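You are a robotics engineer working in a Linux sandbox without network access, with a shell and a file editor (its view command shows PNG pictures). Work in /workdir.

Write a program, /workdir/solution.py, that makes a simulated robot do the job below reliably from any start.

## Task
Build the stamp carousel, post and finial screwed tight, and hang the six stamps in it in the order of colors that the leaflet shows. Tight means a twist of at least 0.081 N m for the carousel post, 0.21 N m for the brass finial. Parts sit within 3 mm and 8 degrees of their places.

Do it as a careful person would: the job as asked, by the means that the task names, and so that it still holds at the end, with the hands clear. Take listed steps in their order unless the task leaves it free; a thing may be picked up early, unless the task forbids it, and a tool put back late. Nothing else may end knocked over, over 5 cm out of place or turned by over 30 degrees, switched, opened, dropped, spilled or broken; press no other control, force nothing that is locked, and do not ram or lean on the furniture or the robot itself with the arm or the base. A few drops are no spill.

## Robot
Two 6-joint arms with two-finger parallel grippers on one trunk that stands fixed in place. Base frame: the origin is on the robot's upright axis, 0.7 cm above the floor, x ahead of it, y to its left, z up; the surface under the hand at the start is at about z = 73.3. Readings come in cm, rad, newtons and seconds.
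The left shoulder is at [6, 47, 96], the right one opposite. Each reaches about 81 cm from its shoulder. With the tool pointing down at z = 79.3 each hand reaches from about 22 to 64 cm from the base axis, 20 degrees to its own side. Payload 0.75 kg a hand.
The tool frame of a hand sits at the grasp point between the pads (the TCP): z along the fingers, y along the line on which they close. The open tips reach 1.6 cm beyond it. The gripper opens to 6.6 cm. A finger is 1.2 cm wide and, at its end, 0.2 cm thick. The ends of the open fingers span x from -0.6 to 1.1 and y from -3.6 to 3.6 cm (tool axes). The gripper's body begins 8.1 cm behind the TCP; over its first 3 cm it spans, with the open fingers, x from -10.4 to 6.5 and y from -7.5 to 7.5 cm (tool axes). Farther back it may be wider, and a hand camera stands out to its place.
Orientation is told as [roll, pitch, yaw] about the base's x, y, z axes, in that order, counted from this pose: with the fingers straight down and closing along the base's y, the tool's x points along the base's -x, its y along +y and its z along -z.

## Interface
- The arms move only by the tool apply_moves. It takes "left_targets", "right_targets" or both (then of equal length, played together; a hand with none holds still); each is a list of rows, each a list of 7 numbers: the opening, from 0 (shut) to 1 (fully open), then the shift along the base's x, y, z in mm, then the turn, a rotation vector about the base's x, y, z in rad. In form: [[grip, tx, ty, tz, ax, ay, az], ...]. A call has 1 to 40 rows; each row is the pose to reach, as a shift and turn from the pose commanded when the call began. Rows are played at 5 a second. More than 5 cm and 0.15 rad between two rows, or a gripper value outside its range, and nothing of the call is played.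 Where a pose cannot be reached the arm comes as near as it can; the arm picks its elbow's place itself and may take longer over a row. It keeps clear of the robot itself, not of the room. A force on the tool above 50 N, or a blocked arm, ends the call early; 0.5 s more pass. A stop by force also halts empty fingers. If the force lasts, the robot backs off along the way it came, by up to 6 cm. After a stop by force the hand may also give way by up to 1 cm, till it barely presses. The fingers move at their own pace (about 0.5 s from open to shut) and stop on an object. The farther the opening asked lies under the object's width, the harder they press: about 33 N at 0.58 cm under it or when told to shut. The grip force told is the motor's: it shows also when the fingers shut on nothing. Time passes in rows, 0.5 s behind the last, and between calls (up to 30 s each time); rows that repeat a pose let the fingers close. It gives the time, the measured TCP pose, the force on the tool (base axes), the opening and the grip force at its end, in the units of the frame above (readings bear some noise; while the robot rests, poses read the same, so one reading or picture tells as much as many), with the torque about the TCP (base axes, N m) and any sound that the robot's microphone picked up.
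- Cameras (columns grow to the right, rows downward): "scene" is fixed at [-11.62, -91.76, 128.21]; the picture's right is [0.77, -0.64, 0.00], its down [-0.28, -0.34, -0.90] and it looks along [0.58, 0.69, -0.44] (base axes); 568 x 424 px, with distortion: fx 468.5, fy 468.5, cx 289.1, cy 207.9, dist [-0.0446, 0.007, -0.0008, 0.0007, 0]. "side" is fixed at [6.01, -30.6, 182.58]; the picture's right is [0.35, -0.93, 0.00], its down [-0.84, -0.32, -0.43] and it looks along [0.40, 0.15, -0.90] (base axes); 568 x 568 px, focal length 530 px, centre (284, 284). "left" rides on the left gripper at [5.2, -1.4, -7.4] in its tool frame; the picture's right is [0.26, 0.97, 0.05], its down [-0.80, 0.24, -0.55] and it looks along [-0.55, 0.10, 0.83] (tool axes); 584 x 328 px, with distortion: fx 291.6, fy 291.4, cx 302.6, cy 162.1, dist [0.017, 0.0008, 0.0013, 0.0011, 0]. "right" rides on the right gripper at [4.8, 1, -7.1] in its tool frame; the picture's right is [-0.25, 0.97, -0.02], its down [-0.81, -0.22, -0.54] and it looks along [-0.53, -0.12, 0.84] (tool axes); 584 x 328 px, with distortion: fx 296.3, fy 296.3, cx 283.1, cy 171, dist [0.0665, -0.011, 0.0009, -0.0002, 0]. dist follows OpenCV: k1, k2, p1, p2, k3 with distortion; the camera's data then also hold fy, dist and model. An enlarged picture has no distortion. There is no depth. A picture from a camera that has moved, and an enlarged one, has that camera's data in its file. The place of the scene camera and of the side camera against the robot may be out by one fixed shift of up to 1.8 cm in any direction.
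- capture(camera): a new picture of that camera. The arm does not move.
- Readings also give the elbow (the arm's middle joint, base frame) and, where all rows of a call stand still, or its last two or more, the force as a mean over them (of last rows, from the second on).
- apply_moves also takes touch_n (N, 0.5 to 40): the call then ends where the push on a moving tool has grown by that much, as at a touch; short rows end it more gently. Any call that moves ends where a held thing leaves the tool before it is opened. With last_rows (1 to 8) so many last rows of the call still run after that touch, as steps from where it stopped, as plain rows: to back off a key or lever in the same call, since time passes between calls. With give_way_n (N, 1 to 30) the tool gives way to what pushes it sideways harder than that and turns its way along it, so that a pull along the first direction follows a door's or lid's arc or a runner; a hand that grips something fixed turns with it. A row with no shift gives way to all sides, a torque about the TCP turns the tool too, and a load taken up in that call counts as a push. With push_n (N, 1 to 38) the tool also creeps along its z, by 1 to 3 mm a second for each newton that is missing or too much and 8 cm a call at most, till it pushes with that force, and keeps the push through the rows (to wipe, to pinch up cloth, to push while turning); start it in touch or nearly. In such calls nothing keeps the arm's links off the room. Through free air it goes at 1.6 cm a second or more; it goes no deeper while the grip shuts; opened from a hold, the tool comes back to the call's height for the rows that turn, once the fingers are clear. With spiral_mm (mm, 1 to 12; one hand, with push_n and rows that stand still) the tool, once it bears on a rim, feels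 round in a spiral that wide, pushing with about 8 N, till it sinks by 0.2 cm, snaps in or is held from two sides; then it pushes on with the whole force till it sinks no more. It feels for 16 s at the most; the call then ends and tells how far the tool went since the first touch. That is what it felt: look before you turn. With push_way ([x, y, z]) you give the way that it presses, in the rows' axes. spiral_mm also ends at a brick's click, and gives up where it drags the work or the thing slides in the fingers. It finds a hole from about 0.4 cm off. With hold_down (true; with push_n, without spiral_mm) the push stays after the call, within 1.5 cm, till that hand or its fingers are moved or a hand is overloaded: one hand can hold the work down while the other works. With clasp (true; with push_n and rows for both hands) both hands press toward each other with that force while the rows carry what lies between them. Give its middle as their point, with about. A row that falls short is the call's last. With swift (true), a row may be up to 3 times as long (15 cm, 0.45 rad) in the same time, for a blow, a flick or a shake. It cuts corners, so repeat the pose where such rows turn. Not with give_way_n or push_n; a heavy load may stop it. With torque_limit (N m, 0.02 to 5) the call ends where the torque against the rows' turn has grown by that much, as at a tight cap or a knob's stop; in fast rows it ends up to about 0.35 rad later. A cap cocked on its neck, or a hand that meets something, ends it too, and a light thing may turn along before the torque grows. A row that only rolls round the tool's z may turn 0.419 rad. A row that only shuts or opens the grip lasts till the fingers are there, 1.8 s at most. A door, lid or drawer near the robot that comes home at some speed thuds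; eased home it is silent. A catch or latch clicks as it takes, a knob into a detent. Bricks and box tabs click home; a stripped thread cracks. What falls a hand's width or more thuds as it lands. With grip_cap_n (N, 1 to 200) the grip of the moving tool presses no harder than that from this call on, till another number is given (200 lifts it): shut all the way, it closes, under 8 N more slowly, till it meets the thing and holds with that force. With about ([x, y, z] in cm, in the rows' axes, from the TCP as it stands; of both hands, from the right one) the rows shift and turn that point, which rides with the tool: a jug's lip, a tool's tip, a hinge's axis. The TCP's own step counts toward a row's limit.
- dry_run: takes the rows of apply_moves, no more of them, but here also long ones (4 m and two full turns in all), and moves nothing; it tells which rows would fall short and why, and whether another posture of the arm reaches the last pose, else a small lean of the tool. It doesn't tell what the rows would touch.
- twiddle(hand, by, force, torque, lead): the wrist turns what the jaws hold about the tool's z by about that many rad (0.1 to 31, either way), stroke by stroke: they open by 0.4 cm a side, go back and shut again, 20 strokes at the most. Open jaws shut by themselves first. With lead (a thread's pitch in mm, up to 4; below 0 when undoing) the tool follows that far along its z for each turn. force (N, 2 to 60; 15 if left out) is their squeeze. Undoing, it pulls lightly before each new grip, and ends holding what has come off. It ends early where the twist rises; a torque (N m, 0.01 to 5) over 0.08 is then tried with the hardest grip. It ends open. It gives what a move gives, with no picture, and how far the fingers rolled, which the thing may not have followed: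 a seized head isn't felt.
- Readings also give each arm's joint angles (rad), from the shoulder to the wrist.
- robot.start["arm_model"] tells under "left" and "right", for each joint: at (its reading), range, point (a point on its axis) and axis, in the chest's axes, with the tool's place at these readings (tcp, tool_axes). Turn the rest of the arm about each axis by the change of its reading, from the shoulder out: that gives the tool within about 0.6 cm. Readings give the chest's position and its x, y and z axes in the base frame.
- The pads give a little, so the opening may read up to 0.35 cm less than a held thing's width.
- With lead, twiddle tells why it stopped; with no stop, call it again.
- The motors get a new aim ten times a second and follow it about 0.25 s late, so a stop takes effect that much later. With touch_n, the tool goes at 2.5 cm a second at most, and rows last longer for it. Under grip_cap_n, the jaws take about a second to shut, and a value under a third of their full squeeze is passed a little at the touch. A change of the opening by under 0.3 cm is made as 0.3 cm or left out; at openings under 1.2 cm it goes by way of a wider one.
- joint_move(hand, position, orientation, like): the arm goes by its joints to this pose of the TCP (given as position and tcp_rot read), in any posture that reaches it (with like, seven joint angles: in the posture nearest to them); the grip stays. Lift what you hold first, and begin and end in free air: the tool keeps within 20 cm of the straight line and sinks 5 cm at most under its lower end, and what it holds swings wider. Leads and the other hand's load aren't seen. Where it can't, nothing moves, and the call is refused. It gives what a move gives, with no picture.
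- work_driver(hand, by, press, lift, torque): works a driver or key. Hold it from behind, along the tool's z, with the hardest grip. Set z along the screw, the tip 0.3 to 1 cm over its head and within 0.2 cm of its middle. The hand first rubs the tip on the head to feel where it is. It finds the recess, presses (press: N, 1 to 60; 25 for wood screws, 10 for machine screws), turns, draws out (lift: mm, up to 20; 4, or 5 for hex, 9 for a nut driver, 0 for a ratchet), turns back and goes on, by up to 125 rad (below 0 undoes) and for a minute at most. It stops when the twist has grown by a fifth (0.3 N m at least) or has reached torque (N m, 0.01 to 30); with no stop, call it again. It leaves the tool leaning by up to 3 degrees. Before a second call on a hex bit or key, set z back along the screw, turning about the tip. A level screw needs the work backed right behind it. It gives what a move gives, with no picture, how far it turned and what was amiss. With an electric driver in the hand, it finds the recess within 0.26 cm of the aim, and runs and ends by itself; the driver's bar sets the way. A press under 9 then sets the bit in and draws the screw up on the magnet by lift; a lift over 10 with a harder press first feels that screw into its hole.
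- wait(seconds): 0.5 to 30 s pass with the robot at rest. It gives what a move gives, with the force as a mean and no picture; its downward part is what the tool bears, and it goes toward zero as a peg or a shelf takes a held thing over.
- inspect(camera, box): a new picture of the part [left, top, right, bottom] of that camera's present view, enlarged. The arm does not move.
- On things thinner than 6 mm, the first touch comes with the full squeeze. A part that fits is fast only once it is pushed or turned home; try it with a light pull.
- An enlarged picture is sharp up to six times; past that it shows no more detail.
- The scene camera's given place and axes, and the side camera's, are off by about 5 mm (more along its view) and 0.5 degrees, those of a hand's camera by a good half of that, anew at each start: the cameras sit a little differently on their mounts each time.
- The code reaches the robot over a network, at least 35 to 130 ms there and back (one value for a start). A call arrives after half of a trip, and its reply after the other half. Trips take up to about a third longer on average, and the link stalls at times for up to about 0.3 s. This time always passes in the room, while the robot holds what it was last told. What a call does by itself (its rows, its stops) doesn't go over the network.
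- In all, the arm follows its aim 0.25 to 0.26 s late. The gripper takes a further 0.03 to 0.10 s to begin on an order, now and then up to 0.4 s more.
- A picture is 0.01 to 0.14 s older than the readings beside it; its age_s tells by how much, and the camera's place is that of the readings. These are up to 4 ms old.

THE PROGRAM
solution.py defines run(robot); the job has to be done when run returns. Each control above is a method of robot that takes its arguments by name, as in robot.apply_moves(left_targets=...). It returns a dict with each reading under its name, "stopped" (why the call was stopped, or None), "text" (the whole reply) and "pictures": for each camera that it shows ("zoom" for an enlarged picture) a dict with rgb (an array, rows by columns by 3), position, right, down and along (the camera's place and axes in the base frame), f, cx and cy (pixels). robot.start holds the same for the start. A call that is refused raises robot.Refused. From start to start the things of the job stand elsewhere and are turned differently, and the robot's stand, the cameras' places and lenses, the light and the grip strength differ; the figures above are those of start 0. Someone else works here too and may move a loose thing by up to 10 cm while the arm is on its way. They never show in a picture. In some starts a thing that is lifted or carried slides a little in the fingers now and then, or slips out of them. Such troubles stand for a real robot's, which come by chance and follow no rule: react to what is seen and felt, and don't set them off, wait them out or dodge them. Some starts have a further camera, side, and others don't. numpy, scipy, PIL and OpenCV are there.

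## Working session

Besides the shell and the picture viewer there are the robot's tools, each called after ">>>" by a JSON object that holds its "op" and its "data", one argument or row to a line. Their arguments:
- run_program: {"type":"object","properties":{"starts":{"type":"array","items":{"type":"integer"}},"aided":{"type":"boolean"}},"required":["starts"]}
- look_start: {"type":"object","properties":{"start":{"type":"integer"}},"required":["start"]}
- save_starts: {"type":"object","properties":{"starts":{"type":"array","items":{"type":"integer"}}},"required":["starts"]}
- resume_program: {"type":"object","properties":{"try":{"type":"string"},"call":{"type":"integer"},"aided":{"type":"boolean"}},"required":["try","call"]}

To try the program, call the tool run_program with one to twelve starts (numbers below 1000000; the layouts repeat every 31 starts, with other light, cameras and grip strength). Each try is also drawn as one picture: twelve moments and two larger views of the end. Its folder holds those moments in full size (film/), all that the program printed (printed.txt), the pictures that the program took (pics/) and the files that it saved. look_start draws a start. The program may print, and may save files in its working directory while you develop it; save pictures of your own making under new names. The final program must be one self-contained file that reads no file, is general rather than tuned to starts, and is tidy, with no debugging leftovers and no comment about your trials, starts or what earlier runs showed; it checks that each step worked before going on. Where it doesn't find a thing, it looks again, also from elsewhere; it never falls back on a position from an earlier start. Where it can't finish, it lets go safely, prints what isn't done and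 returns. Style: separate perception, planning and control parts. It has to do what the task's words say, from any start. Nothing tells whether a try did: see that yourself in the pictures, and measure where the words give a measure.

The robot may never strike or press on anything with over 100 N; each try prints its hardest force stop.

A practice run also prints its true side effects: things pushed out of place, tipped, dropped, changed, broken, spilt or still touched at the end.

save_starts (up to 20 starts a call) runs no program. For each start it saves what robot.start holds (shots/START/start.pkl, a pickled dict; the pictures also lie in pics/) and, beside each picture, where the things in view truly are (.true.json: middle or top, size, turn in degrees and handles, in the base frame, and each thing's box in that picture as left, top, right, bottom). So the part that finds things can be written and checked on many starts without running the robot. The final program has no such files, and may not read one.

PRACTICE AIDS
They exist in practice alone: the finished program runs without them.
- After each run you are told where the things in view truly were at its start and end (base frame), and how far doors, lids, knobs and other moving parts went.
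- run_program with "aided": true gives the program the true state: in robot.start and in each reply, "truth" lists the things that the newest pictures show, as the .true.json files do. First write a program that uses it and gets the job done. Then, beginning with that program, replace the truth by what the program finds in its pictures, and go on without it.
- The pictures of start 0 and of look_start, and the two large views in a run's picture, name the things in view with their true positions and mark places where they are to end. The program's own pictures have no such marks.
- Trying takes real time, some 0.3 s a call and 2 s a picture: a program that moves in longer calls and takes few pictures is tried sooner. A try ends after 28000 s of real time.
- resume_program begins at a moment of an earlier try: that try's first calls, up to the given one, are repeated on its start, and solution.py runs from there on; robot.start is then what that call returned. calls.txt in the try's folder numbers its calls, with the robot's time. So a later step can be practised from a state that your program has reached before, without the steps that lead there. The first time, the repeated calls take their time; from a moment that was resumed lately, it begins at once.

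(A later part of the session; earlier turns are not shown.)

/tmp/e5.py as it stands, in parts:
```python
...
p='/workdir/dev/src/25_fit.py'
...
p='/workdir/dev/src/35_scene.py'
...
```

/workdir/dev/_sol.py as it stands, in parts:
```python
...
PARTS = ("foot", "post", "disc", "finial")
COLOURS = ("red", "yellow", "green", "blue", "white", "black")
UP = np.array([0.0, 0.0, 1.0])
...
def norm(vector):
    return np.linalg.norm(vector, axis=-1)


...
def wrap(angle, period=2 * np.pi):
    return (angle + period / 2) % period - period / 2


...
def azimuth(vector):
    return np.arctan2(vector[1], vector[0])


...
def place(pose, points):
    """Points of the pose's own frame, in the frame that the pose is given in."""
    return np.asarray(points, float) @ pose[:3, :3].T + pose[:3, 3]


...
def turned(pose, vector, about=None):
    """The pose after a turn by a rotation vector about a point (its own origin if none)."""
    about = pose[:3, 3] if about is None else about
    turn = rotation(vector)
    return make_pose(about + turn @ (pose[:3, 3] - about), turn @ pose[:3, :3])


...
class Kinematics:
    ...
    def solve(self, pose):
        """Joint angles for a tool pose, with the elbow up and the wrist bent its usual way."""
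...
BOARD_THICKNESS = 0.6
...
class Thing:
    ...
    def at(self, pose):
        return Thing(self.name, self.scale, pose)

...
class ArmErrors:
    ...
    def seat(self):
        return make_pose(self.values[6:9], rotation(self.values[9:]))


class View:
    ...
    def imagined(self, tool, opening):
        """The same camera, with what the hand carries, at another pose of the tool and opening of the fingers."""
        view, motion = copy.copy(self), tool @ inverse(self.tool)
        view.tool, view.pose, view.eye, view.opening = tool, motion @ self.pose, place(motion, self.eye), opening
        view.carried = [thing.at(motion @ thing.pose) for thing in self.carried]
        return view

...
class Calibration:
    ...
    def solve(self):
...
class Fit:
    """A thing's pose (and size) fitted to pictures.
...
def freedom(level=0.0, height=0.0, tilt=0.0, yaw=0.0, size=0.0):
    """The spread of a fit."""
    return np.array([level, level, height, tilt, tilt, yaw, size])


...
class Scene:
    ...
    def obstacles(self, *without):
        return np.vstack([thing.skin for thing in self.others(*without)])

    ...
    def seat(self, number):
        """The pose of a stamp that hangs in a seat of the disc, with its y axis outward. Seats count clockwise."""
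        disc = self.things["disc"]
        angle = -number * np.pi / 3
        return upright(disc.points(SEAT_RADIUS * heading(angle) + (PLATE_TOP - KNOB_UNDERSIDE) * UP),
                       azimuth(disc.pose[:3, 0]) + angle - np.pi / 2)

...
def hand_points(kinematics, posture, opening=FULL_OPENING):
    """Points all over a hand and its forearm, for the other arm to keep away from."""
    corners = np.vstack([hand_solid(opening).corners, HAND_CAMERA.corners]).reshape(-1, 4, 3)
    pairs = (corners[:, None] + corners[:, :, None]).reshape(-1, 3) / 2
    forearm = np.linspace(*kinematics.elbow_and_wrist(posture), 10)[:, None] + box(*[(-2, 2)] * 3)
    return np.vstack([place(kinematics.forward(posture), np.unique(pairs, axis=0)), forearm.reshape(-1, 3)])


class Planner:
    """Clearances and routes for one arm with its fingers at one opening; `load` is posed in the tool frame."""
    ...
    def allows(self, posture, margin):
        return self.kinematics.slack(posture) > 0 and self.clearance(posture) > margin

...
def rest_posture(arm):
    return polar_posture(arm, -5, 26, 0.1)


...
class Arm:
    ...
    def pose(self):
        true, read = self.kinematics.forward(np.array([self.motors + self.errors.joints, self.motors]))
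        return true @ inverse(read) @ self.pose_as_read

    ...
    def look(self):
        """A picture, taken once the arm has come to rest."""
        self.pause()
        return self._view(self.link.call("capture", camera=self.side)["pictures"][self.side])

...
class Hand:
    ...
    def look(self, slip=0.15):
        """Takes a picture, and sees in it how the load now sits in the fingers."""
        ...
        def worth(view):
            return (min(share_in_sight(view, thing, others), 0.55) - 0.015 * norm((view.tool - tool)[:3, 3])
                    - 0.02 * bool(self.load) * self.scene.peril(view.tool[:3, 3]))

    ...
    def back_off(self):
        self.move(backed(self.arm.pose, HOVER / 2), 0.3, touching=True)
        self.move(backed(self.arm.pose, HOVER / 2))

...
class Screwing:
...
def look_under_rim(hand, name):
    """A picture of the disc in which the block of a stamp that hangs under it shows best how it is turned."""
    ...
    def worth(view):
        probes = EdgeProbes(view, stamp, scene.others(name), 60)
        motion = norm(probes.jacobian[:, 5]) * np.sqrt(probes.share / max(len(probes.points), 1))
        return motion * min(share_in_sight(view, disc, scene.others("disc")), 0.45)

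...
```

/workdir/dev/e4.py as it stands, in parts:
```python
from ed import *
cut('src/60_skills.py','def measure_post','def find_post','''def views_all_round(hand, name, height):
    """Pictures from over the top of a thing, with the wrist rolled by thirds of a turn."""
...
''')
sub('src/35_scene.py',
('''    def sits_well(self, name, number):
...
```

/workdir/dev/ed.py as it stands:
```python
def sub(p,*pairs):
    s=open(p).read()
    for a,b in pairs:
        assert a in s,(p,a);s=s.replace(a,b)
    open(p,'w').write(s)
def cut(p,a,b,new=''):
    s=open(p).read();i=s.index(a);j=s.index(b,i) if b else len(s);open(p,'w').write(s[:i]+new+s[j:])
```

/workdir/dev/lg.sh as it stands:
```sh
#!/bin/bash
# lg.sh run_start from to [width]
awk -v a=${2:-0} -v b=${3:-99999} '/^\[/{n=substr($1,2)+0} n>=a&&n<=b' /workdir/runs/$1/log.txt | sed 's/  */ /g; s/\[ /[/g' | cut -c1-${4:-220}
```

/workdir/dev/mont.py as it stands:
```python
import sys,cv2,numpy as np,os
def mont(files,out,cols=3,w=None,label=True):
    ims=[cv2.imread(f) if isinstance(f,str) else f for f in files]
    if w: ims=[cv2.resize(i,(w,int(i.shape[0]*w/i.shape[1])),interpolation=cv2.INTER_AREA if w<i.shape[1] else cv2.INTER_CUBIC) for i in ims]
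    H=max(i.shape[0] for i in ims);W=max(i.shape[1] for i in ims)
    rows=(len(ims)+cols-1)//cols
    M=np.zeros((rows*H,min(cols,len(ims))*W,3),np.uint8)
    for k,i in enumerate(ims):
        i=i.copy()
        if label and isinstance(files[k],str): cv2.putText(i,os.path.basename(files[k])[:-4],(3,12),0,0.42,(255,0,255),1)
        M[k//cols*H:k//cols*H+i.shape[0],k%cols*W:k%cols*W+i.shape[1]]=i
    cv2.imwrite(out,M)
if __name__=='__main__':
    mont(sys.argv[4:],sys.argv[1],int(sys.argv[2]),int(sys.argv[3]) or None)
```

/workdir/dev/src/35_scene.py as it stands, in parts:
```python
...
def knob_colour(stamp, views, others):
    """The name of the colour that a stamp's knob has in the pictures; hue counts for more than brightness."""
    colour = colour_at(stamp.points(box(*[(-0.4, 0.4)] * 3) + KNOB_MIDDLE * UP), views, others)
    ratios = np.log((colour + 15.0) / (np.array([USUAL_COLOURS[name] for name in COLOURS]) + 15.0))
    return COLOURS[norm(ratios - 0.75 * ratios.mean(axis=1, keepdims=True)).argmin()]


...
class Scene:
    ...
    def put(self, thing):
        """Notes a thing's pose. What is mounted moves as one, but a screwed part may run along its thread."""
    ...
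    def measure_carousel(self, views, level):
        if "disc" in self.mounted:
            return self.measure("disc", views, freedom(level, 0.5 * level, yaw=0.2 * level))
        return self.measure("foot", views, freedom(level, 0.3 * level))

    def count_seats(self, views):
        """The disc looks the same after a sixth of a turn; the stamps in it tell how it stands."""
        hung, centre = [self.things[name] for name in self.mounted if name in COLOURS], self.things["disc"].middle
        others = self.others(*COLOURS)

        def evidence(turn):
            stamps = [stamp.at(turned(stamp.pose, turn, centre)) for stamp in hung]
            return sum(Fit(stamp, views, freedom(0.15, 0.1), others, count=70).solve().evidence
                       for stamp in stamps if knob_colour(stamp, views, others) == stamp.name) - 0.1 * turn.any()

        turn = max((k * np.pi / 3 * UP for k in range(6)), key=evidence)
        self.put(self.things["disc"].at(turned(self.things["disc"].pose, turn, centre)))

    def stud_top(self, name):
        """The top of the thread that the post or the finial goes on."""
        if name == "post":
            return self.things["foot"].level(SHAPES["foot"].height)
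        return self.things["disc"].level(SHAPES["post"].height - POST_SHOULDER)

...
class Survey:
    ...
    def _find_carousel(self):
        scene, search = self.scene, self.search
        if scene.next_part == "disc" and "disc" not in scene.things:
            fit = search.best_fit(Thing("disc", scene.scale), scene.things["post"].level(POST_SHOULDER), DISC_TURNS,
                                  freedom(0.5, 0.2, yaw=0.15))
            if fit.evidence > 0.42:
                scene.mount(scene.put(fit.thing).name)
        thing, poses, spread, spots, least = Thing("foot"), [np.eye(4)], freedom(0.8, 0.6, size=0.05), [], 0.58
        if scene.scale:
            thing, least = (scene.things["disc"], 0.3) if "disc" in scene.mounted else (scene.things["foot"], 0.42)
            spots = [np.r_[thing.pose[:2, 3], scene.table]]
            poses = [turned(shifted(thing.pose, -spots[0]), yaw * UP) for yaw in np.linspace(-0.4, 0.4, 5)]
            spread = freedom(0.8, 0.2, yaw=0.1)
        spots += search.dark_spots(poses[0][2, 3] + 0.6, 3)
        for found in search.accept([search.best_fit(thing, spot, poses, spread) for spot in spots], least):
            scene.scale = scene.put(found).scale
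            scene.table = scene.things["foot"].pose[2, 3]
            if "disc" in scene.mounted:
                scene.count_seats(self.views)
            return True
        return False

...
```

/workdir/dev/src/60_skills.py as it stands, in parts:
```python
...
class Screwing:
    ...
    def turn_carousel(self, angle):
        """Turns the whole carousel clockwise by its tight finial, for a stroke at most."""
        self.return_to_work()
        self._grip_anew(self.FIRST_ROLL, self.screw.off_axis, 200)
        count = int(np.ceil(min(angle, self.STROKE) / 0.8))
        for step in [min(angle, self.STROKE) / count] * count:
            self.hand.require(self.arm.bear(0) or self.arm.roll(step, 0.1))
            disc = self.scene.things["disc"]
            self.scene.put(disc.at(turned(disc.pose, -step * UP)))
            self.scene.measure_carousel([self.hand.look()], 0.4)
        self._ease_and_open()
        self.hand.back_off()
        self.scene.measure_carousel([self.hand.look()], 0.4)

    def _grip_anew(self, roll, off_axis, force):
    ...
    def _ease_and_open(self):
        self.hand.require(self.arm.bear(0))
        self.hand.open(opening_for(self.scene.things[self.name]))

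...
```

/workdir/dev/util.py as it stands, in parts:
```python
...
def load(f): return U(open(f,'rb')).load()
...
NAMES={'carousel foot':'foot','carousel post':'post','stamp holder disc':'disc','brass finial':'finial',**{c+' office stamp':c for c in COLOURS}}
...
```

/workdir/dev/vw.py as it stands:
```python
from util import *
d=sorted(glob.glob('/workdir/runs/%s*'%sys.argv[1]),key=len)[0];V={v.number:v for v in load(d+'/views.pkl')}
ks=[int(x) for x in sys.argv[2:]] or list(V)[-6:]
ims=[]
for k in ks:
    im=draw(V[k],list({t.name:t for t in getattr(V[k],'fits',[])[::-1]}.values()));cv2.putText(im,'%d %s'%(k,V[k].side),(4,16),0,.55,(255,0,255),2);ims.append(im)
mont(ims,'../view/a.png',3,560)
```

```bash
cd /workdir/dev && cat src/50_arm.py
```

```text
# ======================================================================================
# Control: one arm
# ======================================================================================

class Link:
    """The line to the robot; keeps the newest readings."""

    def __init__(self, robot):
        self.robot = robot
        self.readings = robot.start

    def call(self, name, **arguments):
        try:
            reply = getattr(self.robot, name)(**arguments)
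        except self.robot.Refused as refusal:
            raise Trouble(f"{name} was refused: {refusal}") from refusal
        if "clock" in reply:
            self.readings = reply
        return reply


class Arm:
    """Moves one arm in true coordinates, allowing for the sag and the friction of its joints.

    `aim` is what the motors were last told; `lead` is how far each joint's aim is into its band of friction.
    """

    SAG = np.array([0, 18.5, 9, 45, 20, 0]) / 1000          # rad for each unit of gravity's torque
    BAND = np.array([2.8, 6.5, 3, 2, 3, 3.2]) / 1000        # rad by which a moving joint trails
    LOADED_BAND = np.array([0, 9.5, 6, 9, 6, 0]) / 1000     # more of that for each unit of torque
    SOFTNESS = np.array([6, 7.1, 4, 18, 9, 50]) / 1000      # rad by which a joint gives way to 1 N m
    MAX_ROWS = 40

    def __init__(self, link, side):
        start = link.readings
        self.link, self.side = link, side
        self.kinematics = Kinematics(start["arm_model"][side], np.round(start["chest position"], 1))
        self.errors = ArmErrors(self.kinematics)
        at = np.array(start["arm_model"][side]["at"])[Kinematics.JOINTS]
        self.mount = inverse(self.kinematics.forward(at)) @ stated_pose(start["pictures"][side])
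        self.grip = 1.0
        self.lead = np.zeros(6)
        self.aim = self.posture + self._give(self.posture)[0]
        self.free_moves = 0
        self.tried = []

    def read(self, name):
        return np.array(self.link.readings[f"{self.side}_{name}"])

    @property
    def motors(self):
        return self.read("joint angles")[Kinematics.JOINTS]

    @property
    def opening(self):
        return float(self.read("gripper_width"))

    @property
    def pose_as_read(self):
        axes = Rotation.from_euler("xyz", self.read("tcp_rot")).as_matrix() @ tool_axes(0.0)
        return make_pose(self.read("position"), axes)

    @property
    def pose(self):
        true, read = self.kinematics.forward(np.array([self.motors + self.errors.joints, self.motors]))
        return true @ inverse(read) @ self.pose_as_read

    @property
    def posture(self):
        return self.kinematics.solve(self.pose)

    @property
    def target(self):
        """The posture that the arm would now have if it touched nothing."""
        posture = self.aim + self.errors.joints - self.lead
        return posture - self._give(posture)[0]

    def _give(self, posture):
        """Each joint's sag and its band of friction in a posture."""
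        postures = posture + 1e-5 * np.eye(7, 6)
        (elbow, wrist), tool = self.kinematics.elbow_and_wrist(postures), self.kinematics.forward(postures)
        energy = (0.3 * elbow[:, 2] + 0.7 * wrist[:, 2]) / 30 + 0.15 * tool[:, 2, 2] - 0.015 * tool[:, 2, 0]
        torque = (energy[:6] - energy[6]) / 1e-5
        return self.SAG * torque, self.BAND + self.LOADED_BAND * abs(torque)

    def _strain(self):
        """How far each joint's aim is ahead of the middle of its band, going by the motors' torques."""
        jacobian = self.kinematics.jacobian(self.posture, -UP * self.kinematics.hand)
        torques = np.r_[self.read("ft_force") / 100, self.read("moment")] @ jacobian
        return 0.3 * self._give(self.posture)[1] * np.eye(6)[1] - self.SOFTNESS * torques

    def pause(self):
        self.link.call("wait", seconds=0.5)

    def look(self):
        """A picture, taken once the arm has come to rest."""
        self.pause()
        return self._view(self.link.call("capture", camera=self.side)["pictures"][self.side])

    def _view(self, picture):
        return View(picture, self.errors, self.motors, self.mount, self.opening)

    def _send(self, aims, **options):
        """Plays joint aims as rows. Returns why the robot ended them early, or None."""
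        for first in range(0, len(aims), self.MAX_ROWS):
            chunk = aims[first:first + self.MAX_ROWS]
            start = self.kinematics.forward(self.aim)
            rows = [[self.grip, *(goal - start)[:3, 3] * 10, *rotation_vector(goal @ inverse(start))]
                    for goal in self.kinematics.forward(chunk)]
            reply = self.link.call("apply_moves", **{f"{self.side}_targets": np.array(rows).tolist()}, **options)
            reason = reply["stopped"] or next((key for key in reply if "out of reach" in key), None)
            if reason:
                sag, band = self._give(self.posture)
                self.aim = self.posture - self.errors.joints + sag + self._strain()
                self.lead, self.free_moves = np.clip(self._strain(), -band, band), 0
                return reason
            for aim in chunk:
                band = self._give(aim)[1]
                self.aim, self.lead = aim, np.clip(self.lead + aim - self.aim, -band, band)
        return None

    def play(self, postures, **options):
        """Runs through postures, a row for each. Returns why the robot ended early, or None."""
        before, lead, aims = self.target, self.lead, [self.aim]
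        for posture in postures:
            sag, band = self._give(posture)
            lead = lead + np.clip(abs(posture - before) / 0.002, 0, 1) * (band * np.sign(posture - before) - lead)
            aim, before = posture + sag + lead - self.errors.joints, posture
            a, b = self.kinematics.forward([aims[-1], aim])
            count = int(max(norm((b - a)[:3, 3]) / 4.7, norm(rotation_vector(inverse(a) @ b)) / 0.14)) + 1
            aims += list(np.linspace(aims[-1], aim, count + 1)[1:])
        return self._send(aims[1:], **options)

    def sweep(self, postures, pace=1.0, touching=False, **options):
        """Runs through a dense chain of postures, easing in and out. Returns why it ended early, or None."""
        chain = np.vstack([self.target, postures])
        poses = self.kinematics.forward(chain)
        turns = norm(rotation_vector(poses[1:, :3, :3] @ np.swapaxes(poses[:-1, :3, :3], 1, 2)))
        steps = np.max([norm(np.diff(poses[:, :3, 3], axis=0)) / 3.0, turns / 0.115,
                        abs(np.diff(chain, axis=0)).max(axis=1) / 0.18], axis=0) / pace
        way = np.r_[0, np.cumsum(steps + 1e-9)]
        count = int(np.ceil(way[-1])) + 2
        speeds = np.minimum(1, np.minimum(np.arange(count) + 1, np.arange(count, 0, -1)) / 3)
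        stations = way[-1] * np.cumsum(speeds) / speeds.sum()
        reason = self.play(np.column_stack([np.interp(stations, way, joint) for joint in chain.T]), **options)
        if not reason and not touching:
            self.free_moves += 1
            self.aim = self.aim + (self.posture - self.target) / min(self.free_moves, 8)
        return reason

    def glide(self, goal, pace=0.5, **options):
        """Moves the tool straight to a pose. Returns why it ended early, or None."""
        poses = between(self.kinematics.forward(self.target), goal, np.linspace(0, 1, 13)[1:])
        return self.sweep(self.kinematics.solve(poses), pace, **options)

    def settle(self, goal, point=np.zeros(3), level=0.11, height=0.25, angle=0.017):
        """Corrects, with as few joints as will do, until a point of the tool frame is this near to its goal."""
        limits = np.array([level, level, height, angle, angle, 2 * angle])
        for _ in range(8):
            pose, posture = self.pose, self.posture
            error = np.r_[place(goal, point) - place(pose, point), rotation_vector(goal @ inverse(pose))] / limits
            if max(norm(error[:2]), abs(error[2]), norm(error[3:5]), abs(error[5])) < 1:
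                return True
            for joints in ([0, 0, 0, 1, 1, 1], [1, 0, 1, 1, 1, 1], [1] * 6):
                jacobian = self.kinematics.jacobian(posture, point) / limits[:, None] * joints
                step = np.linalg.solve(jacobian.T @ jacobian + 100 * np.eye(6), jacobian.T @ error)
                if norm(error - jacobian @ step) < 0.85:
                    break
            slack = self._give(posture)[1] * np.sign(step) - self.lead
            step = 0.85 * step + 0.85 * slack * np.clip(abs(step) / 0.004, 0, 1)
            if self._send(np.linspace(self.aim, self.aim + step, 4 + int(abs(step).sum() / 0.1))[1:]):
                break
        return False

    def roll(self, angle, step=0.4, **options):
        """Turns the tool about its own axis alone. Returns why it ended early, or None."""
        goal = self.aim + np.eye(6)[5] * angle * self.kinematics.mirror
        return self._send(np.linspace(self.aim, goal, 2 + int(abs(angle) / step))[1:], **options)

    def bear(self, force):
        """Leans straight down on what the tool touches, with about this many newtons; 0 eases off."""
        band = self._give(self.posture)[1]
        wanted = -force * self.SOFTNESS * self.kinematics.jacobian(self.posture, np.zeros(3))[2] / 100
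        wanted[1] += np.sign(force) * band[1]
        self.lead[1:3] = np.clip(self._strain(), -band, band)[1:3]
        return self._send(np.linspace(self.aim, self.aim + (wanted - self._strain()) * [0, 1, 1, 0, 0, 0], 5)[1:])

    def twist(self, count=1):
        """The mean of some readings of the torque against a clockwise roll."""
        moments = [self.read("moment")]
        for _ in range(count - 1):
            self.pause()
            moments.append(self.read("moment"))
        return -np.mean(moments, axis=0) @ self.pose_as_read[:3, 2]

    def set_grip(self, opening, **options):
        """Asks for an opening in cm; the arm stands still."""
        self.grip = float(np.clip(opening / FULL_OPENING, 0, 1))
        return self._send([self.aim] * 3, **options)
```

```bash
cd /workdir/dev && ./lg.sh 047_start56 798 851 150 | grep "disc p" | cut -c1-130; python3 vw.py 047_start56 $(./lg.sh 047_start56 798 856 150 | grep "disc p" | awk '{print substr($1,2)+0}' | uniq | tail -6)
```

```text
[813] fit q0.49 s0.2 disc p[39.02 -6.86 86.59] lean[0. -0.] yaw-116 s1.016 d [0.6 -2.1 -0.9] vsT [2 -2 3] Tyaw -44 tilt 0
[813] fit q0.49 s0.2 disc p[39.02 -6.86 86.59] lean[0. -0.] yaw-116 s1.016 d [0.6 -2.1 -0.9] vsT [2 -2 3] Tyaw -44 tilt 0
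[813] fit q0.38 s0.3 disc p[39.02 -6.85 86.6 ] lean[0. -0.] yaw-136 s1.016 d [-0. 0. 0.2] vsT [2 -2 3] Tyaw -44 tilt 0
[813] fit q0.34 s0.3 disc p[39.02 -6.85 86.59] lean[0. -0.] yaw-134 s1.016 d [0. 0. 0.] vsT [2 -2 3] Tyaw -44 tilt 0
[813] fit q0.53 s0.3 disc p[39.03 -6.86 86.59] lean[0. -0.] yaw-104 s1.016 d [0.1 -0. 0. ] vsT [2 -2 3] Tyaw -44 tilt 0
[813] fit q0.41 s0.3 disc p[39.02 -6.79 86.51] lean[0. -0.] yaw-99 s1.016 d [-0.1 0.7 -0.7] vsT [2 -1 2] Tyaw -44 tilt 0
[817] fit q0.29 s0.2 disc p[38.88 -6.68 86.59] lean[0. -0.] yaw-155 s1.016 d [-1.5 1.8 0.1] vsT [2 -2 3] Tyaw -75 tilt 0
[817] fit q0.32 s0.2 disc p[38.88 -6.68 86.6 ] lean[0. -0.] yaw-153 s1.016 d [-1.5 1.7 0.1] vsT [2 -2 3] Tyaw -75 tilt 0
[817] fit q0.24 s0.3 disc p[38.86 -6.66 86.54] lean[0. -0.] yaw-178 s1.016 d [-0.2 0.2 -0.5] vsT [2 -2 3] Tyaw -75 tilt 0
[817] fit q0.25 s0.2 disc p[38.82 -6.67 86.52] lean[0. -0.] yaw-166 s1.016 d [-0.5 0.1 -0.7] vsT [1 -2 2] Tyaw -75 tilt 0
[817] fit q0.32 s0.2 disc p[38.89 -6.7 86.59] lean[0. -0.] yaw-144 s1.016 d [0.2 -0.2 -0. ] vsT [2 -2 3] Tyaw -75 tilt 0
[817] fit q0.37 s0.3 disc p[38.88 -6.68 86.6 ] lean[0. -0.] yaw-135 s1.016 d [0. -0. 0.] vsT [2 -2 3] Tyaw -75 tilt 0
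[821] fit q0.60 s0.2 disc p[39.05 -6.21 86.61] lean[-0. -0.] yaw163 s1.016 d [1.7 4.7 0.1] vsT [0 -1 3] Tyaw -98 tilt 0
[821] fit q0.60 s0.2 disc p[39.05 -6.21 86.61] lean[-0. -0.] yaw162 s1.016 d [1.7 4.7 0.1] vsT [0 -1 3] Tyaw -98 tilt 0
[821] fit q0.36 s0.3 disc p[39.04 -6.24 86.57] lean[-0. -0.] yaw138 s1.016 d [-0.1 -0.3 -0.3] vsT [0 -1 3] Tyaw -98 tilt 0
[821] fit q0.48 s0.2 disc p[39.05 -6.21 86.61] lean[-0. -0.] yaw156 s1.016 d [-0. 0. 0.] vsT [0 -1 3] Tyaw -98 tilt 0
[821] fit q0.28 s0.2 disc p[39.05 -6.22 86.59] lean[-0. -0.] yaw176 s1.016 d [0. -0.1 -0.2] vsT [0 -1 3] Tyaw -98 tilt 0
[821] fit q0.22 s0.2 disc p[39.05 -6.21 86.62] lean[-0. -0.] yaw-179 s1.016 d [0. -0. 0.1] vsT [1 -1 3] Tyaw -98 tilt 0
[825] fit q0.71 s0.2 disc p[39.66 -6.25 86.61] lean[-0. -0.] yaw121 s1.016 d [6.1 -0.4 0. ] vsT [1 0 3] Tyaw -129 tilt 0
[825] fit q0.50 s0.3 disc p[39.66 -6.24 86.62] lean[-0. -0.] yaw100 s1.016 d [0. 0. 0.1] vsT [1 0 3] Tyaw -129 tilt 0
[825] fit q0.56 s0.3 disc p[39.66 -6.25 86.61] lean[-0. -0.] yaw107 s1.016 d [-0. 0. -0.] vsT [1 0 3] Tyaw -129 tilt 0
[825] fit q0.48 s0.2 disc p[39.66 -6.25 86.61] lean[-0. -0.] yaw133 s1.016 d [-0. -0. 0.] vsT [1 0 3] Tyaw -129 tilt 0
[825] fit q0.25 s0.3 disc p[39.66 -6.24 86.6 ] lean[-0. -0.] yaw148 s1.016 d [0. 0.1 -0.1] vsT [1 0 3] Tyaw -129 tilt 0
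[831] fit q0.62 s0.3 disc p[39.64 -6.24 86.64] lean[-0. -0.] yaw121 s1.016 d [-0.2 0.1 0.3] vsT [0 0 4] Tyaw -129 tilt 0
[831] fit q0.44 s0.4 disc p[39.65 -6.25 86.64] lean[-0. -0.] yaw101 s1.016 d [0.1 -0.1 0. ] vsT [0 0 4] Tyaw -129 tilt 0
[831] fit q0.60 s0.4 disc p[39.64 -6.24 86.64] lean[-0. -0.] yaw106 s1.016 d [0. -0. -0.] vsT [0 0 3] Tyaw -129 tilt 0
[831] fit q0.48 s0.3 disc p[39.64 -6.24 86.64] lean[-0. -0.] yaw131 s1.016 d [0. -0. -0.] vsT [0 0 4] Tyaw -129 tilt 0
[831] fit q0.37 s0.4 disc p[39.65 -6.24 86.64] lean[-0. -0.] yaw143 s1.016 d [0.1 0. 0. ] vsT [0 0 4] Tyaw -129 tilt 0
[847] fit q0.39 s0.5 disc p[39.59 -5.99 86.82] lean[-0. -0.] yaw121 s1.016 d [-0.5 2.5 1.8] vsT [0 2 5] Tyaw -129 tilt 0
[847] fit q0.47 s0.6 disc p[39.55 -5.88 86.51] lean[-0. -0.] yaw105 s1.016 d [-0.9 3.6 -1.3] vsT [-1 3 2] Tyaw -129 tilt 0
[847] fit q0.44 s0.6 disc p[39.54 -5.85 86.54] lean[-0. -0.] yaw105 s1.016 d [-0.4 1.4 -2.8] vsT [-1 3 3] Tyaw -129 tilt 0
[847] fit q0.52 s0.6 disc p[39.54 -5.87 86.53] lean[-0. -0.] yaw106 s1.016 d [-0.4 1.2 -2.9] vsT [-1 3 2] Tyaw -129 tilt 0
[847] fit q0.40 s0.6 disc p[39.58 -5.91 86.87] lean[-0. -0.] yaw131 s1.016 d [-0. 0.8 0.5] vsT [0 3 6] Tyaw -129 tilt 0
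[847] fit q0.38 s0.7 disc p[39.55 -5.85 86.54] lean[-0. -0.] yaw145 s1.016 d [-0.4 1.4 -2.8] vsT [-1 4 3] Tyaw -129 tilt 0
[851] fit q0.36 s0.8 disc p[39.59 -5.94 86.89] lean[-0. -0.] yaw120 s1.016 d [0. 0.5 0.8] vsT [0 3 6] Tyaw -129 tilt 0
[851] fit q0.63 s0.9 disc p[39.56 -5.94 86.52] lean[-0. -0.] yaw112 s1.016 d [-0.3 0.5 -3. ] vsT [0 3 2] Tyaw -129 tilt 0
[851] fit q0.35 s1.0 disc p[39.56 -5.94 86.52] lean[-0. -0.] yaw91 s1.016 d [0. 0. -0.] vsT [0 3 2] Tyaw -129 tilt 0
[851] fit q0.46 s1.0 disc p[39.56 -5.95 86.52] lean[-0. -0.] yaw101 s1.016 d [-0. -0. 0.] vsT [0 3 2] Tyaw -129 tilt 0
[851] fit q0.53 s0.9 disc p[39.56 -5.87 86.55] lean[-0. -0.] yaw117 s1.016 d [0. 0.7 0.3] vsT [0 3 3] Tyaw -129 tilt 0
[851] fit q0.36 s1.0 disc p[39.57 -5.95 86.52] lean[-0. -0.] yaw138 s1.016 d [0.1 -0.1 -0. ] vsT [0 2 2] Tyaw -129 tilt 0
```

View /workdir/view/a.png

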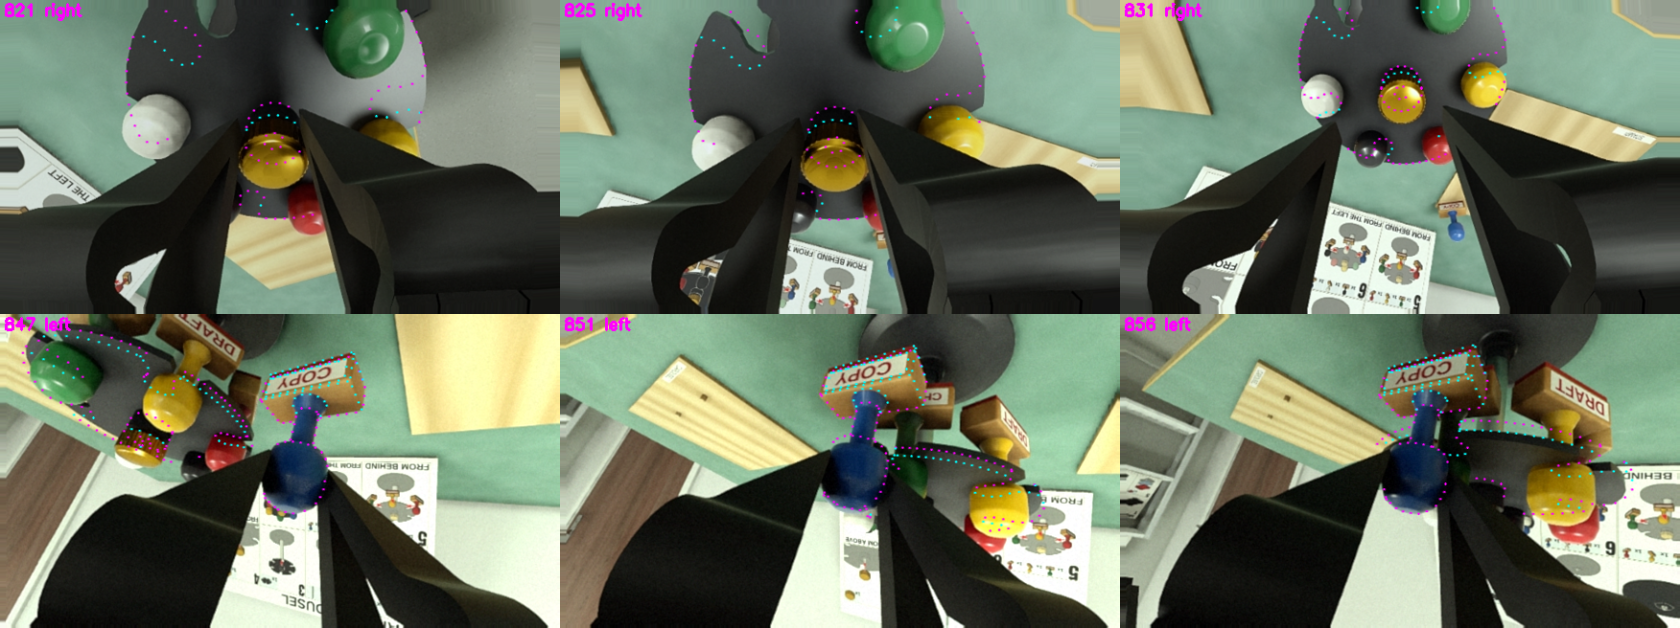

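```bash
cd /workdir/dev && cat > t36.py <<'EOF'
from util import *
for d,a,b in (('047_start56',605,640),('047_start56',798,832),('047_start54',926,953),('047_start54',1131,1162)):
    s,C=load('/workdir/runs/%s/calls.pkl'%d);print(d)
    for n,name,k,r in C:
        if a<=n<=b and 'truth' in r and name=='capture':
            T={t['name']:t for t in r['truth']};p=[c for c in C if c[0]==n-1][0][3]
            print(n,'roll %.0f'%np.degrees(p['right_joint angles'][6]),'M',p['right_moment'],'F',p['right_ft_force'],'w',p['right_gripper_width'],[(x,T[y]['yaw'],T[y]['tilt']) for y,x in NAMES.items() if y in T and x in PARTS])
EOF
python3 t36.py
```

```text
047_start56
609 roll -137 M [-0.26, 0.28, -0.04] F [5.7, 7.6, 5.4] w 4.29 [('foot', -168.0, 0), ('post', -131.0, 0), ('disc', 87.0, 0), ('finial', -18.0, 0)]
612 roll -137 M [-0.27, 0.25, -0.03] F [6.2, 6.5, 5.0] w 4.29 [('foot', -168.0, 0), ('post', -131.0, 0), ('disc', 87.0, 0), ('finial', -18.0, 0)]
618 roll -101 M [-0.23, 0.29, 0.2] F [5.7, 5.3, -3.1] w 2.7 [('foot', 170.0, 0), ('post', -153.0, 0), ('disc', 65.0, 0), ('finial', -42.0, 0)]
622 roll -65 M [-0.16, 0.25, 0.36] F [4.5, 4.2, 2.6] w 2.73 [('foot', 144.0, 0), ('post', -179.0, 0), ('disc', 39.0, 0), ('finial', -74.0, 0)]
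626 roll -28 M [-0.33, 0.36, 0.17] F [0.5, 0.1, -3.4] w 2.73 [('foot', 110.0, 0), ('post', 147.0, 0), ('disc', 5.0, 0), ('finial', -108.0, 0)]
630 roll 9 M [-0.03, 0.29, 0.22] F [1.7, 3.8, 2.1] w 2.7 [('foot', 87.0, 0), ('post', 124.0, 0), ('disc', -18.0, 0), ('finial', -131.0, 0)]
636 roll 9 M [0.32, -0.12, 0.03] F [-0.9, -1.4, -9.7] w 4.29 [('foot', 87.0, 0), ('post', 124.0, 0), ('disc', -18.0, 0), ('finial', -131.0, 0)]
640 roll 1 M [-0.07, 0.37, -0.03] F [11.1, -0.3, 4.7] w 4.29 [('foot', 87.0, 0), ('post', 124.0, 0), ('disc', -18.0, 0), ('finial', -131.0, 0)]
047_start56
803 roll -137 M [0.16, -0.16, -0.06] F [-14.1, -17.0, -4.2] w 4.29 [('foot', 87.0, 0), ('post', 126.0, 0), ('disc', -15.0, 0), ('finial', -129.0, 0)]
806 roll -137 M [0.18, -0.17, -0.07] F [-14.1, -17.1, -4.3] w 4.29 [('foot', 87.0, 0), ('post', 126.0, 0), ('disc', -15.0, 0), ('finial', -129.0, 0)]
813 roll -97 M [-0.28, 0.24, 0.39] F [5.6, 5.5, 3.3] w 2.75 [('foot', 61.0, 0), ('post', 98.0, 0), ('disc', -44.0, 0), ('finial', -158.0, 0)]
817 roll -56 M [0.23, -0.24, 0.16] F [-7.8, -8.4, -5.7] w 2.73 [('foot', 30.0, 0), ('post', 66.0, 0), ('disc', -75.0, 0), ('finial', 170.0, 0)]
821 roll -15 M [-0.22, 0.01, 0.07] F [5.7, 8.6, 5.0] w 2.49 [('foot', 7.0, 0), ('post', 43.0, 0), ('disc', -98.0, 0), ('finial', 147.0, 0)]
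825 roll 25 M [-0.36, 0.19, 0.22] F [3.3, 5.6, -5.5] w 2.35 [('foot', -24.0, 0), ('post', 13.0, 0), ('disc', -129.0, 0), ('finial', 117.0, 0)]
831 roll 27 M [0.33, -0.11, -0.03] F [-1.5, -2.8, -7.7] w 4.35 [('foot', -24.0, 0), ('post', 13.0, 0), ('disc', -129.0, 0), ('finial', 117.0, 0)]
047_start54
930 roll -138 M [0.16, -0.32, -0.05] F [12.5, 10.6, -1.8] w 4.26 [('foot', -117.0, 0), ('post', 83.0, 0), ('disc', 0.0, 0), ('finial', 62.0, 0)]
933 roll -138 M [0.18, -0.36, -0.03] F [12.9, 10.2, -2.1] w 4.26 [('foot', -117.0, 0), ('post', 83.0, 0), ('disc', 0.0, 0), ('finial', 62.0, 0)]
939 roll -100 M [0.15, -0.14, 0.08] F [-0.9, -1.3, -4.2] w 2.71 [('foot', -152.0, 0), ('post', 49.0, 0), ('disc', -35.0, 0), ('finial', 27.0, 0)]
943 roll -63 M [-0.05, 0.16, 0.26] F [8.3, 7.1, 1.5] w 2.65 [('foot', -179.0, 0), ('post', 22.0, 0), ('disc', -62.0, 0), ('finial', -1.0, 0)]
947 roll -25 M [0.31, -0.15, 0.14] F [-8.1, -7.9, 0.0] w 2.65 [('foot', 147.0, 0), ('post', -12.0, 0), ('disc', -96.0, 0), ('finial', -37.0, 0)]
953 roll -25 M [0.18, -0.27, -0.04] F [-20.5, -19.6, -6.7] w 4.23 [('foot', 147.0, 0), ('post', -12.0, 0), ('disc', -96.0, 0), ('finial', -37.0, 0)]
047_start54
1135 roll -138 M [0.24, -0.23, 0.04] F [-8.8, -8.0, -1.3] w 4.21 [('foot', 147.0, 0), ('post', -10.0, 0), ('disc', -94.0, 0), ('finial', -35.0, 0)]
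1138 roll -138 M [0.23, -0.24, -0.01] F [-8.4, -8.2, -1.6] w 4.21 [('foot', 147.0, 0), ('post', -10.0, 0), ('disc', -94.0, 0), ('finial', -35.0, 0)]
1144 roll -103 M [0.36, -0.58, 0.06] F [-19.6, -17.0, -7.7] w 2.71 [('foot', 115.0, 0), ('post', -44.0, 0), ('disc', -128.0, 0), ('finial', -69.0, 0)]
1148 roll -68 M [0.25, -0.55, 0.15] F [-10.0, -7.7, -3.8] w 2.71 [('foot', 81.0, 0), ('post', -78.0, 0), ('disc', -162.0, 0), ('finial', -103.0, 0)]
1152 roll -33 M [0.39, -0.31, 0.14] F [-7.0, -7.4, -3.6] w 2.71 [('foot', 49.0, 0), ('post', -110.0, 0), ('disc', 166.0, 0), ('finial', -136.0, 0)]
1156 roll 2 M [0.35, -0.3, 0.06] F [-16.2, -13.6, -7.7] w 2.71 [('foot', 15.0, 0), ('post', -144.0, 0), ('disc', 132.0, 0), ('finial', -170.0, 0)]
1162 roll 2 M [0.18, -0.29, 0.03] F [-20.5, -19.0, -5.8] w 4.21 [('foot', 15.0, 0), ('post', -145.0, 0), ('disc', 132.0, 0), ('finial', -170.0, 0)]
```

```bash
cd /workdir/dev && python3 - <<'EOF'
from ed import *
cut('src/35_scene.py','    def count_seats(self, views):','    def stud_top(','''    def turn_disc(self, angle):
        self.put(self.things["disc"].at(turned(self.things["disc"].pose, angle * UP)))

    def match_stamps(self, views, angles):
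        """Turns the carousel by that one of some angles at which the hung stamps are seen best."""
        hung, centre = [self.things[name] for name in self.mounted if name in COLOURS], self.things["disc"].middle
        others = self.others(*COLOURS)

        def evidence(angle):
            stamps = [stamp.at(turned(stamp.pose, angle * UP, centre)) for stamp in hung]
            return sum(Fit(stamp, views, freedom(0.15, 0.1), others, count=70).solve().evidence
                       for stamp in stamps if knob_colour(stamp, views, others) == stamp.name) - 0.1 * bool(angle)

        self.turn_disc(max(angles, key=evidence))

    def follow_turn(self, view, angle):
        """Finds the carousel again after it was turned by roughly this angle."""
        self.turn_disc(angle)
        self.measure_carousel([view], 0.4)
        self.match_stamps([view], 0.06 * np.arange(-12, 13))
        self.measure_carousel([view], 0.2)

''')
sub('src/35_scene.py',("""            if "disc" in scene.mounted:
                scene.count_seats(self.views)
""","""            if "disc" in scene.mounted:     # the disc alone looks the same after a sixth of a turn
                scene.match_stamps(self.views, np.arange(6) * np.pi / 3)
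"""))
sub('src/60_skills.py',("""            disc = self.scene.things["disc"]
            self.scene.put(disc.at(turned(disc.pose, -step * UP)))
            self.scene.measure_carousel([self.hand.look()], 0.4)
        self._ease_and_open()
        self.hand.back_off()
        self.scene.measure_carousel([self.hand.look()], 0.4)
""","""            self.scene.follow_turn(self.hand.look(), -0.8 * step)    # the finial slips a little in the fingers
        self._ease_and_open()
        self.hand.back_off()
        self.scene.follow_turn(self.hand.look(), 0.0)
"""))
EOF
cat > t37.py <<'EOF'
from util import *
for d,ck,ns,step,tr in (('047_start56',605,(618,622,626,630,636),36.5,(87,65,39,5,-18,-18)),('047_start56',798,(813,817,821,825,831),40.5,(-15,-44,-75,-98,-129,-129)),('047_start54',926,(939,943,947,953),37.5,(0,-35,-62,-96,-96)),('047_start54',1131,(1144,1148,1152,1156,1162),35,(-94,-128,-162,-194,-228,-228))):
    V={v.number:v for v in load('/workdir/runs/%s/views.pkl'%d)};sc=load('/workdir/runs/%s/ck_%d.pkl'%(d,ck))[0].scene
    y0=np.degrees(azimuth(sc.things['disc'].pose[:3,0]));t0=time.time();out=[]
    for i,n in enumerate(ns):
        sc.follow_turn(V[n],-0.8*np.radians(step)*(n!=ns[-1]))
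        out.append(wrap(np.degrees(azimuth(sc.things['disc'].pose[:3,0]))-y0-(tr[i+1]-tr[0]),360))
    print(d,ck,np.round(out),time.time()-t0)
EOF
OMP_NUM_THREADS=1 python3 t37.py
```

```text
047_start56 605 [-0. -0. -0. -0. -0.] 1.7595751285552979
047_start56 798 [ 0. -0.  0.  1.  1.] 3.5721960067749023
047_start54 926 [0. 0. 0. 0.] 0.4891679286956787
047_start54 1131 [-1. -1. -1.  2. -4.] 4.339828729629517
```

```bash
cd /workdir/dev && cat > t38.py <<'EOF'
from util import *
for d in ('047_start54','047_start56','047_start61','047_start60','046_start46'):
    cks=sorted(int(f[:-4].split('_')[-1]) for f in glob.glob('/workdir/runs/%s/ck_*.pkl'%d))
    job=load('/workdir/runs/%s/ck_%d.pkl'%(d,cks[-1]))[0];sc=job.scene;print(d,sc.things['disc'].middle)
    for c in job.order:
        out=[]
        for h in job.hands.values():
            o=h.partner.arm;pl=Planner(h.arm.kinematics,np.vstack([sc.obstacles(),hand_points(o.kinematics,rest_posture(o))]),sc.table+BOARD_THICKNESS,6.6,None)
            def lf(tools,worth,*a):
                w=np.array([worth(h.view.imagined(t,6.6)) if pl.allows(h.arm.kinematics.solve(t),1.5) else -1 for t in tools]);out.append(w.reshape(-1,64).max(1).round(1))
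            h.look_from=lf;h.open=lambda w:None;h.view.carried=[]
            look_under_rim(h,c)
        p=place(sc.seat(job.seats[c]),[0,8,0])
        print('  ',c,*out,[round(norm(p-a.kinematics.shoulder)) for a in job.arms])
EOF
OMP_NUM_THREADS=1 python3 t38.py; sed -n 1,39p src/00_head.py
```

```text
047_start54 [46.72 -9.78 87.46]
   green [-1.   4.9] [5.  4.9] [58, 59]
   yellow [-1 -1] [-1.  4.] [65, 68]
   red [-1 -1] [-1.   3.9] [77, 68]
   black [-1 -1] [4.7 4.7] [84, 58]
   white [-1 -1] [4.9 6. ] [79, 46]
   blue [-1 -1] [4.9 5.1] [67, 46]
047_start56 [41.13 -6.75 87.43]
   green [-1.  5.] [4. 5.] [60, 48]
   yellow [3.9 4.9] [4. 4.] [53, 61]
   red [-1.  5.] [0.2 3.2] [61, 68]
   black [-1 -1] [0.3 3. ] [74, 64]
   white [-1 -1] [4.3 4.5] [79, 52]
   blue [-1 -1] [4.4 5.2] [72, 43]
047_start61 [41.02 -7.19 87.65]
   green [-1 -1] [4.1 3.3] [75, 62]
   yellow [-1 -1] [4.4 5.2] [78, 50]
   white [-1 -1] [3.9 4.6] [70, 42]
   black [-1.   4.8] [4.1 4.8] [58, 50]
   red [4.4 4.6] [4.2 3.8] [54, 62]
   blue [-1.   3.4] [0.3 3. ] [64, 67]
047_start60 [29.03 -8.58 86.8 ]
   green [-1.   4.4] [5.2 4.1] [65, 56]
   yellow [-1.   0.2] [5.  5.6] [74, 45]
   white [-1.   0.2] [4.8 4.7] [72, 35]
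   black [-1.   4.8] [4.9 5.5] [61, 40]
   red [5.  4.4] [4.6 4.3] [50, 52]
   blue [4.6 5.5] [4.8 3.2] [53, 59]
046_start46 [34.71 -5.17 86.73]
   green [-1.   4.6] [4.9 3.8] [63, 64]
   yellow [-1.   0.3] [4.7 4.7] [73, 54]
   white [-1.   0.2] [4.5 5.2] [72, 42]
   black [-1.   4.7] [4.9 5.3] [62, 42]
   red [4.8 5.1] [4.4 4.7] [50, 54]
   blue [4.7 5.6] [4.5 4.2] [51, 64]
"""Builds the stamp carousel and hangs the six stamps in the leaflet's order of colours.

The file has five parts: geometry, perception, planning, control and the job itself.
Lengths are in cm, angles in rad, poses are 4 x 4 matrices in the base frame.
"""
import collections
import contextlib
import copy
import functools
import itertools

import cv2
import numpy as np
from scipy.ndimage import distance_transform_edt, rotate
from scipy.optimize import least_squares, linear_sum_assignment
from scipy.spatial import ConvexHull, cKDTree
from scipy.spatial.transform import Rotation

SIDES = ("left", "right")
OUTWARD = {"left": 1.0, "right": -1.0}
PARTS = ("foot", "post", "disc", "finial")
COLOURS = ("red", "yellow", "green", "blue", "white", "black")
UP = np.array([0.0, 0.0, 1.0])
FULL_OPENING = 6.6
ALLOWED_SHIFT, ALLOWED_TURN = 0.3, np.radians(8)


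class Trouble(Exception):
    """A step did not work out."""


class OutOfReach(Trouble):
    """No arm can take a thing to where it is wanted."""


class Surprise(Trouble):
    """From near by, a thing is seen to lie otherwise than the plan has it."""
```

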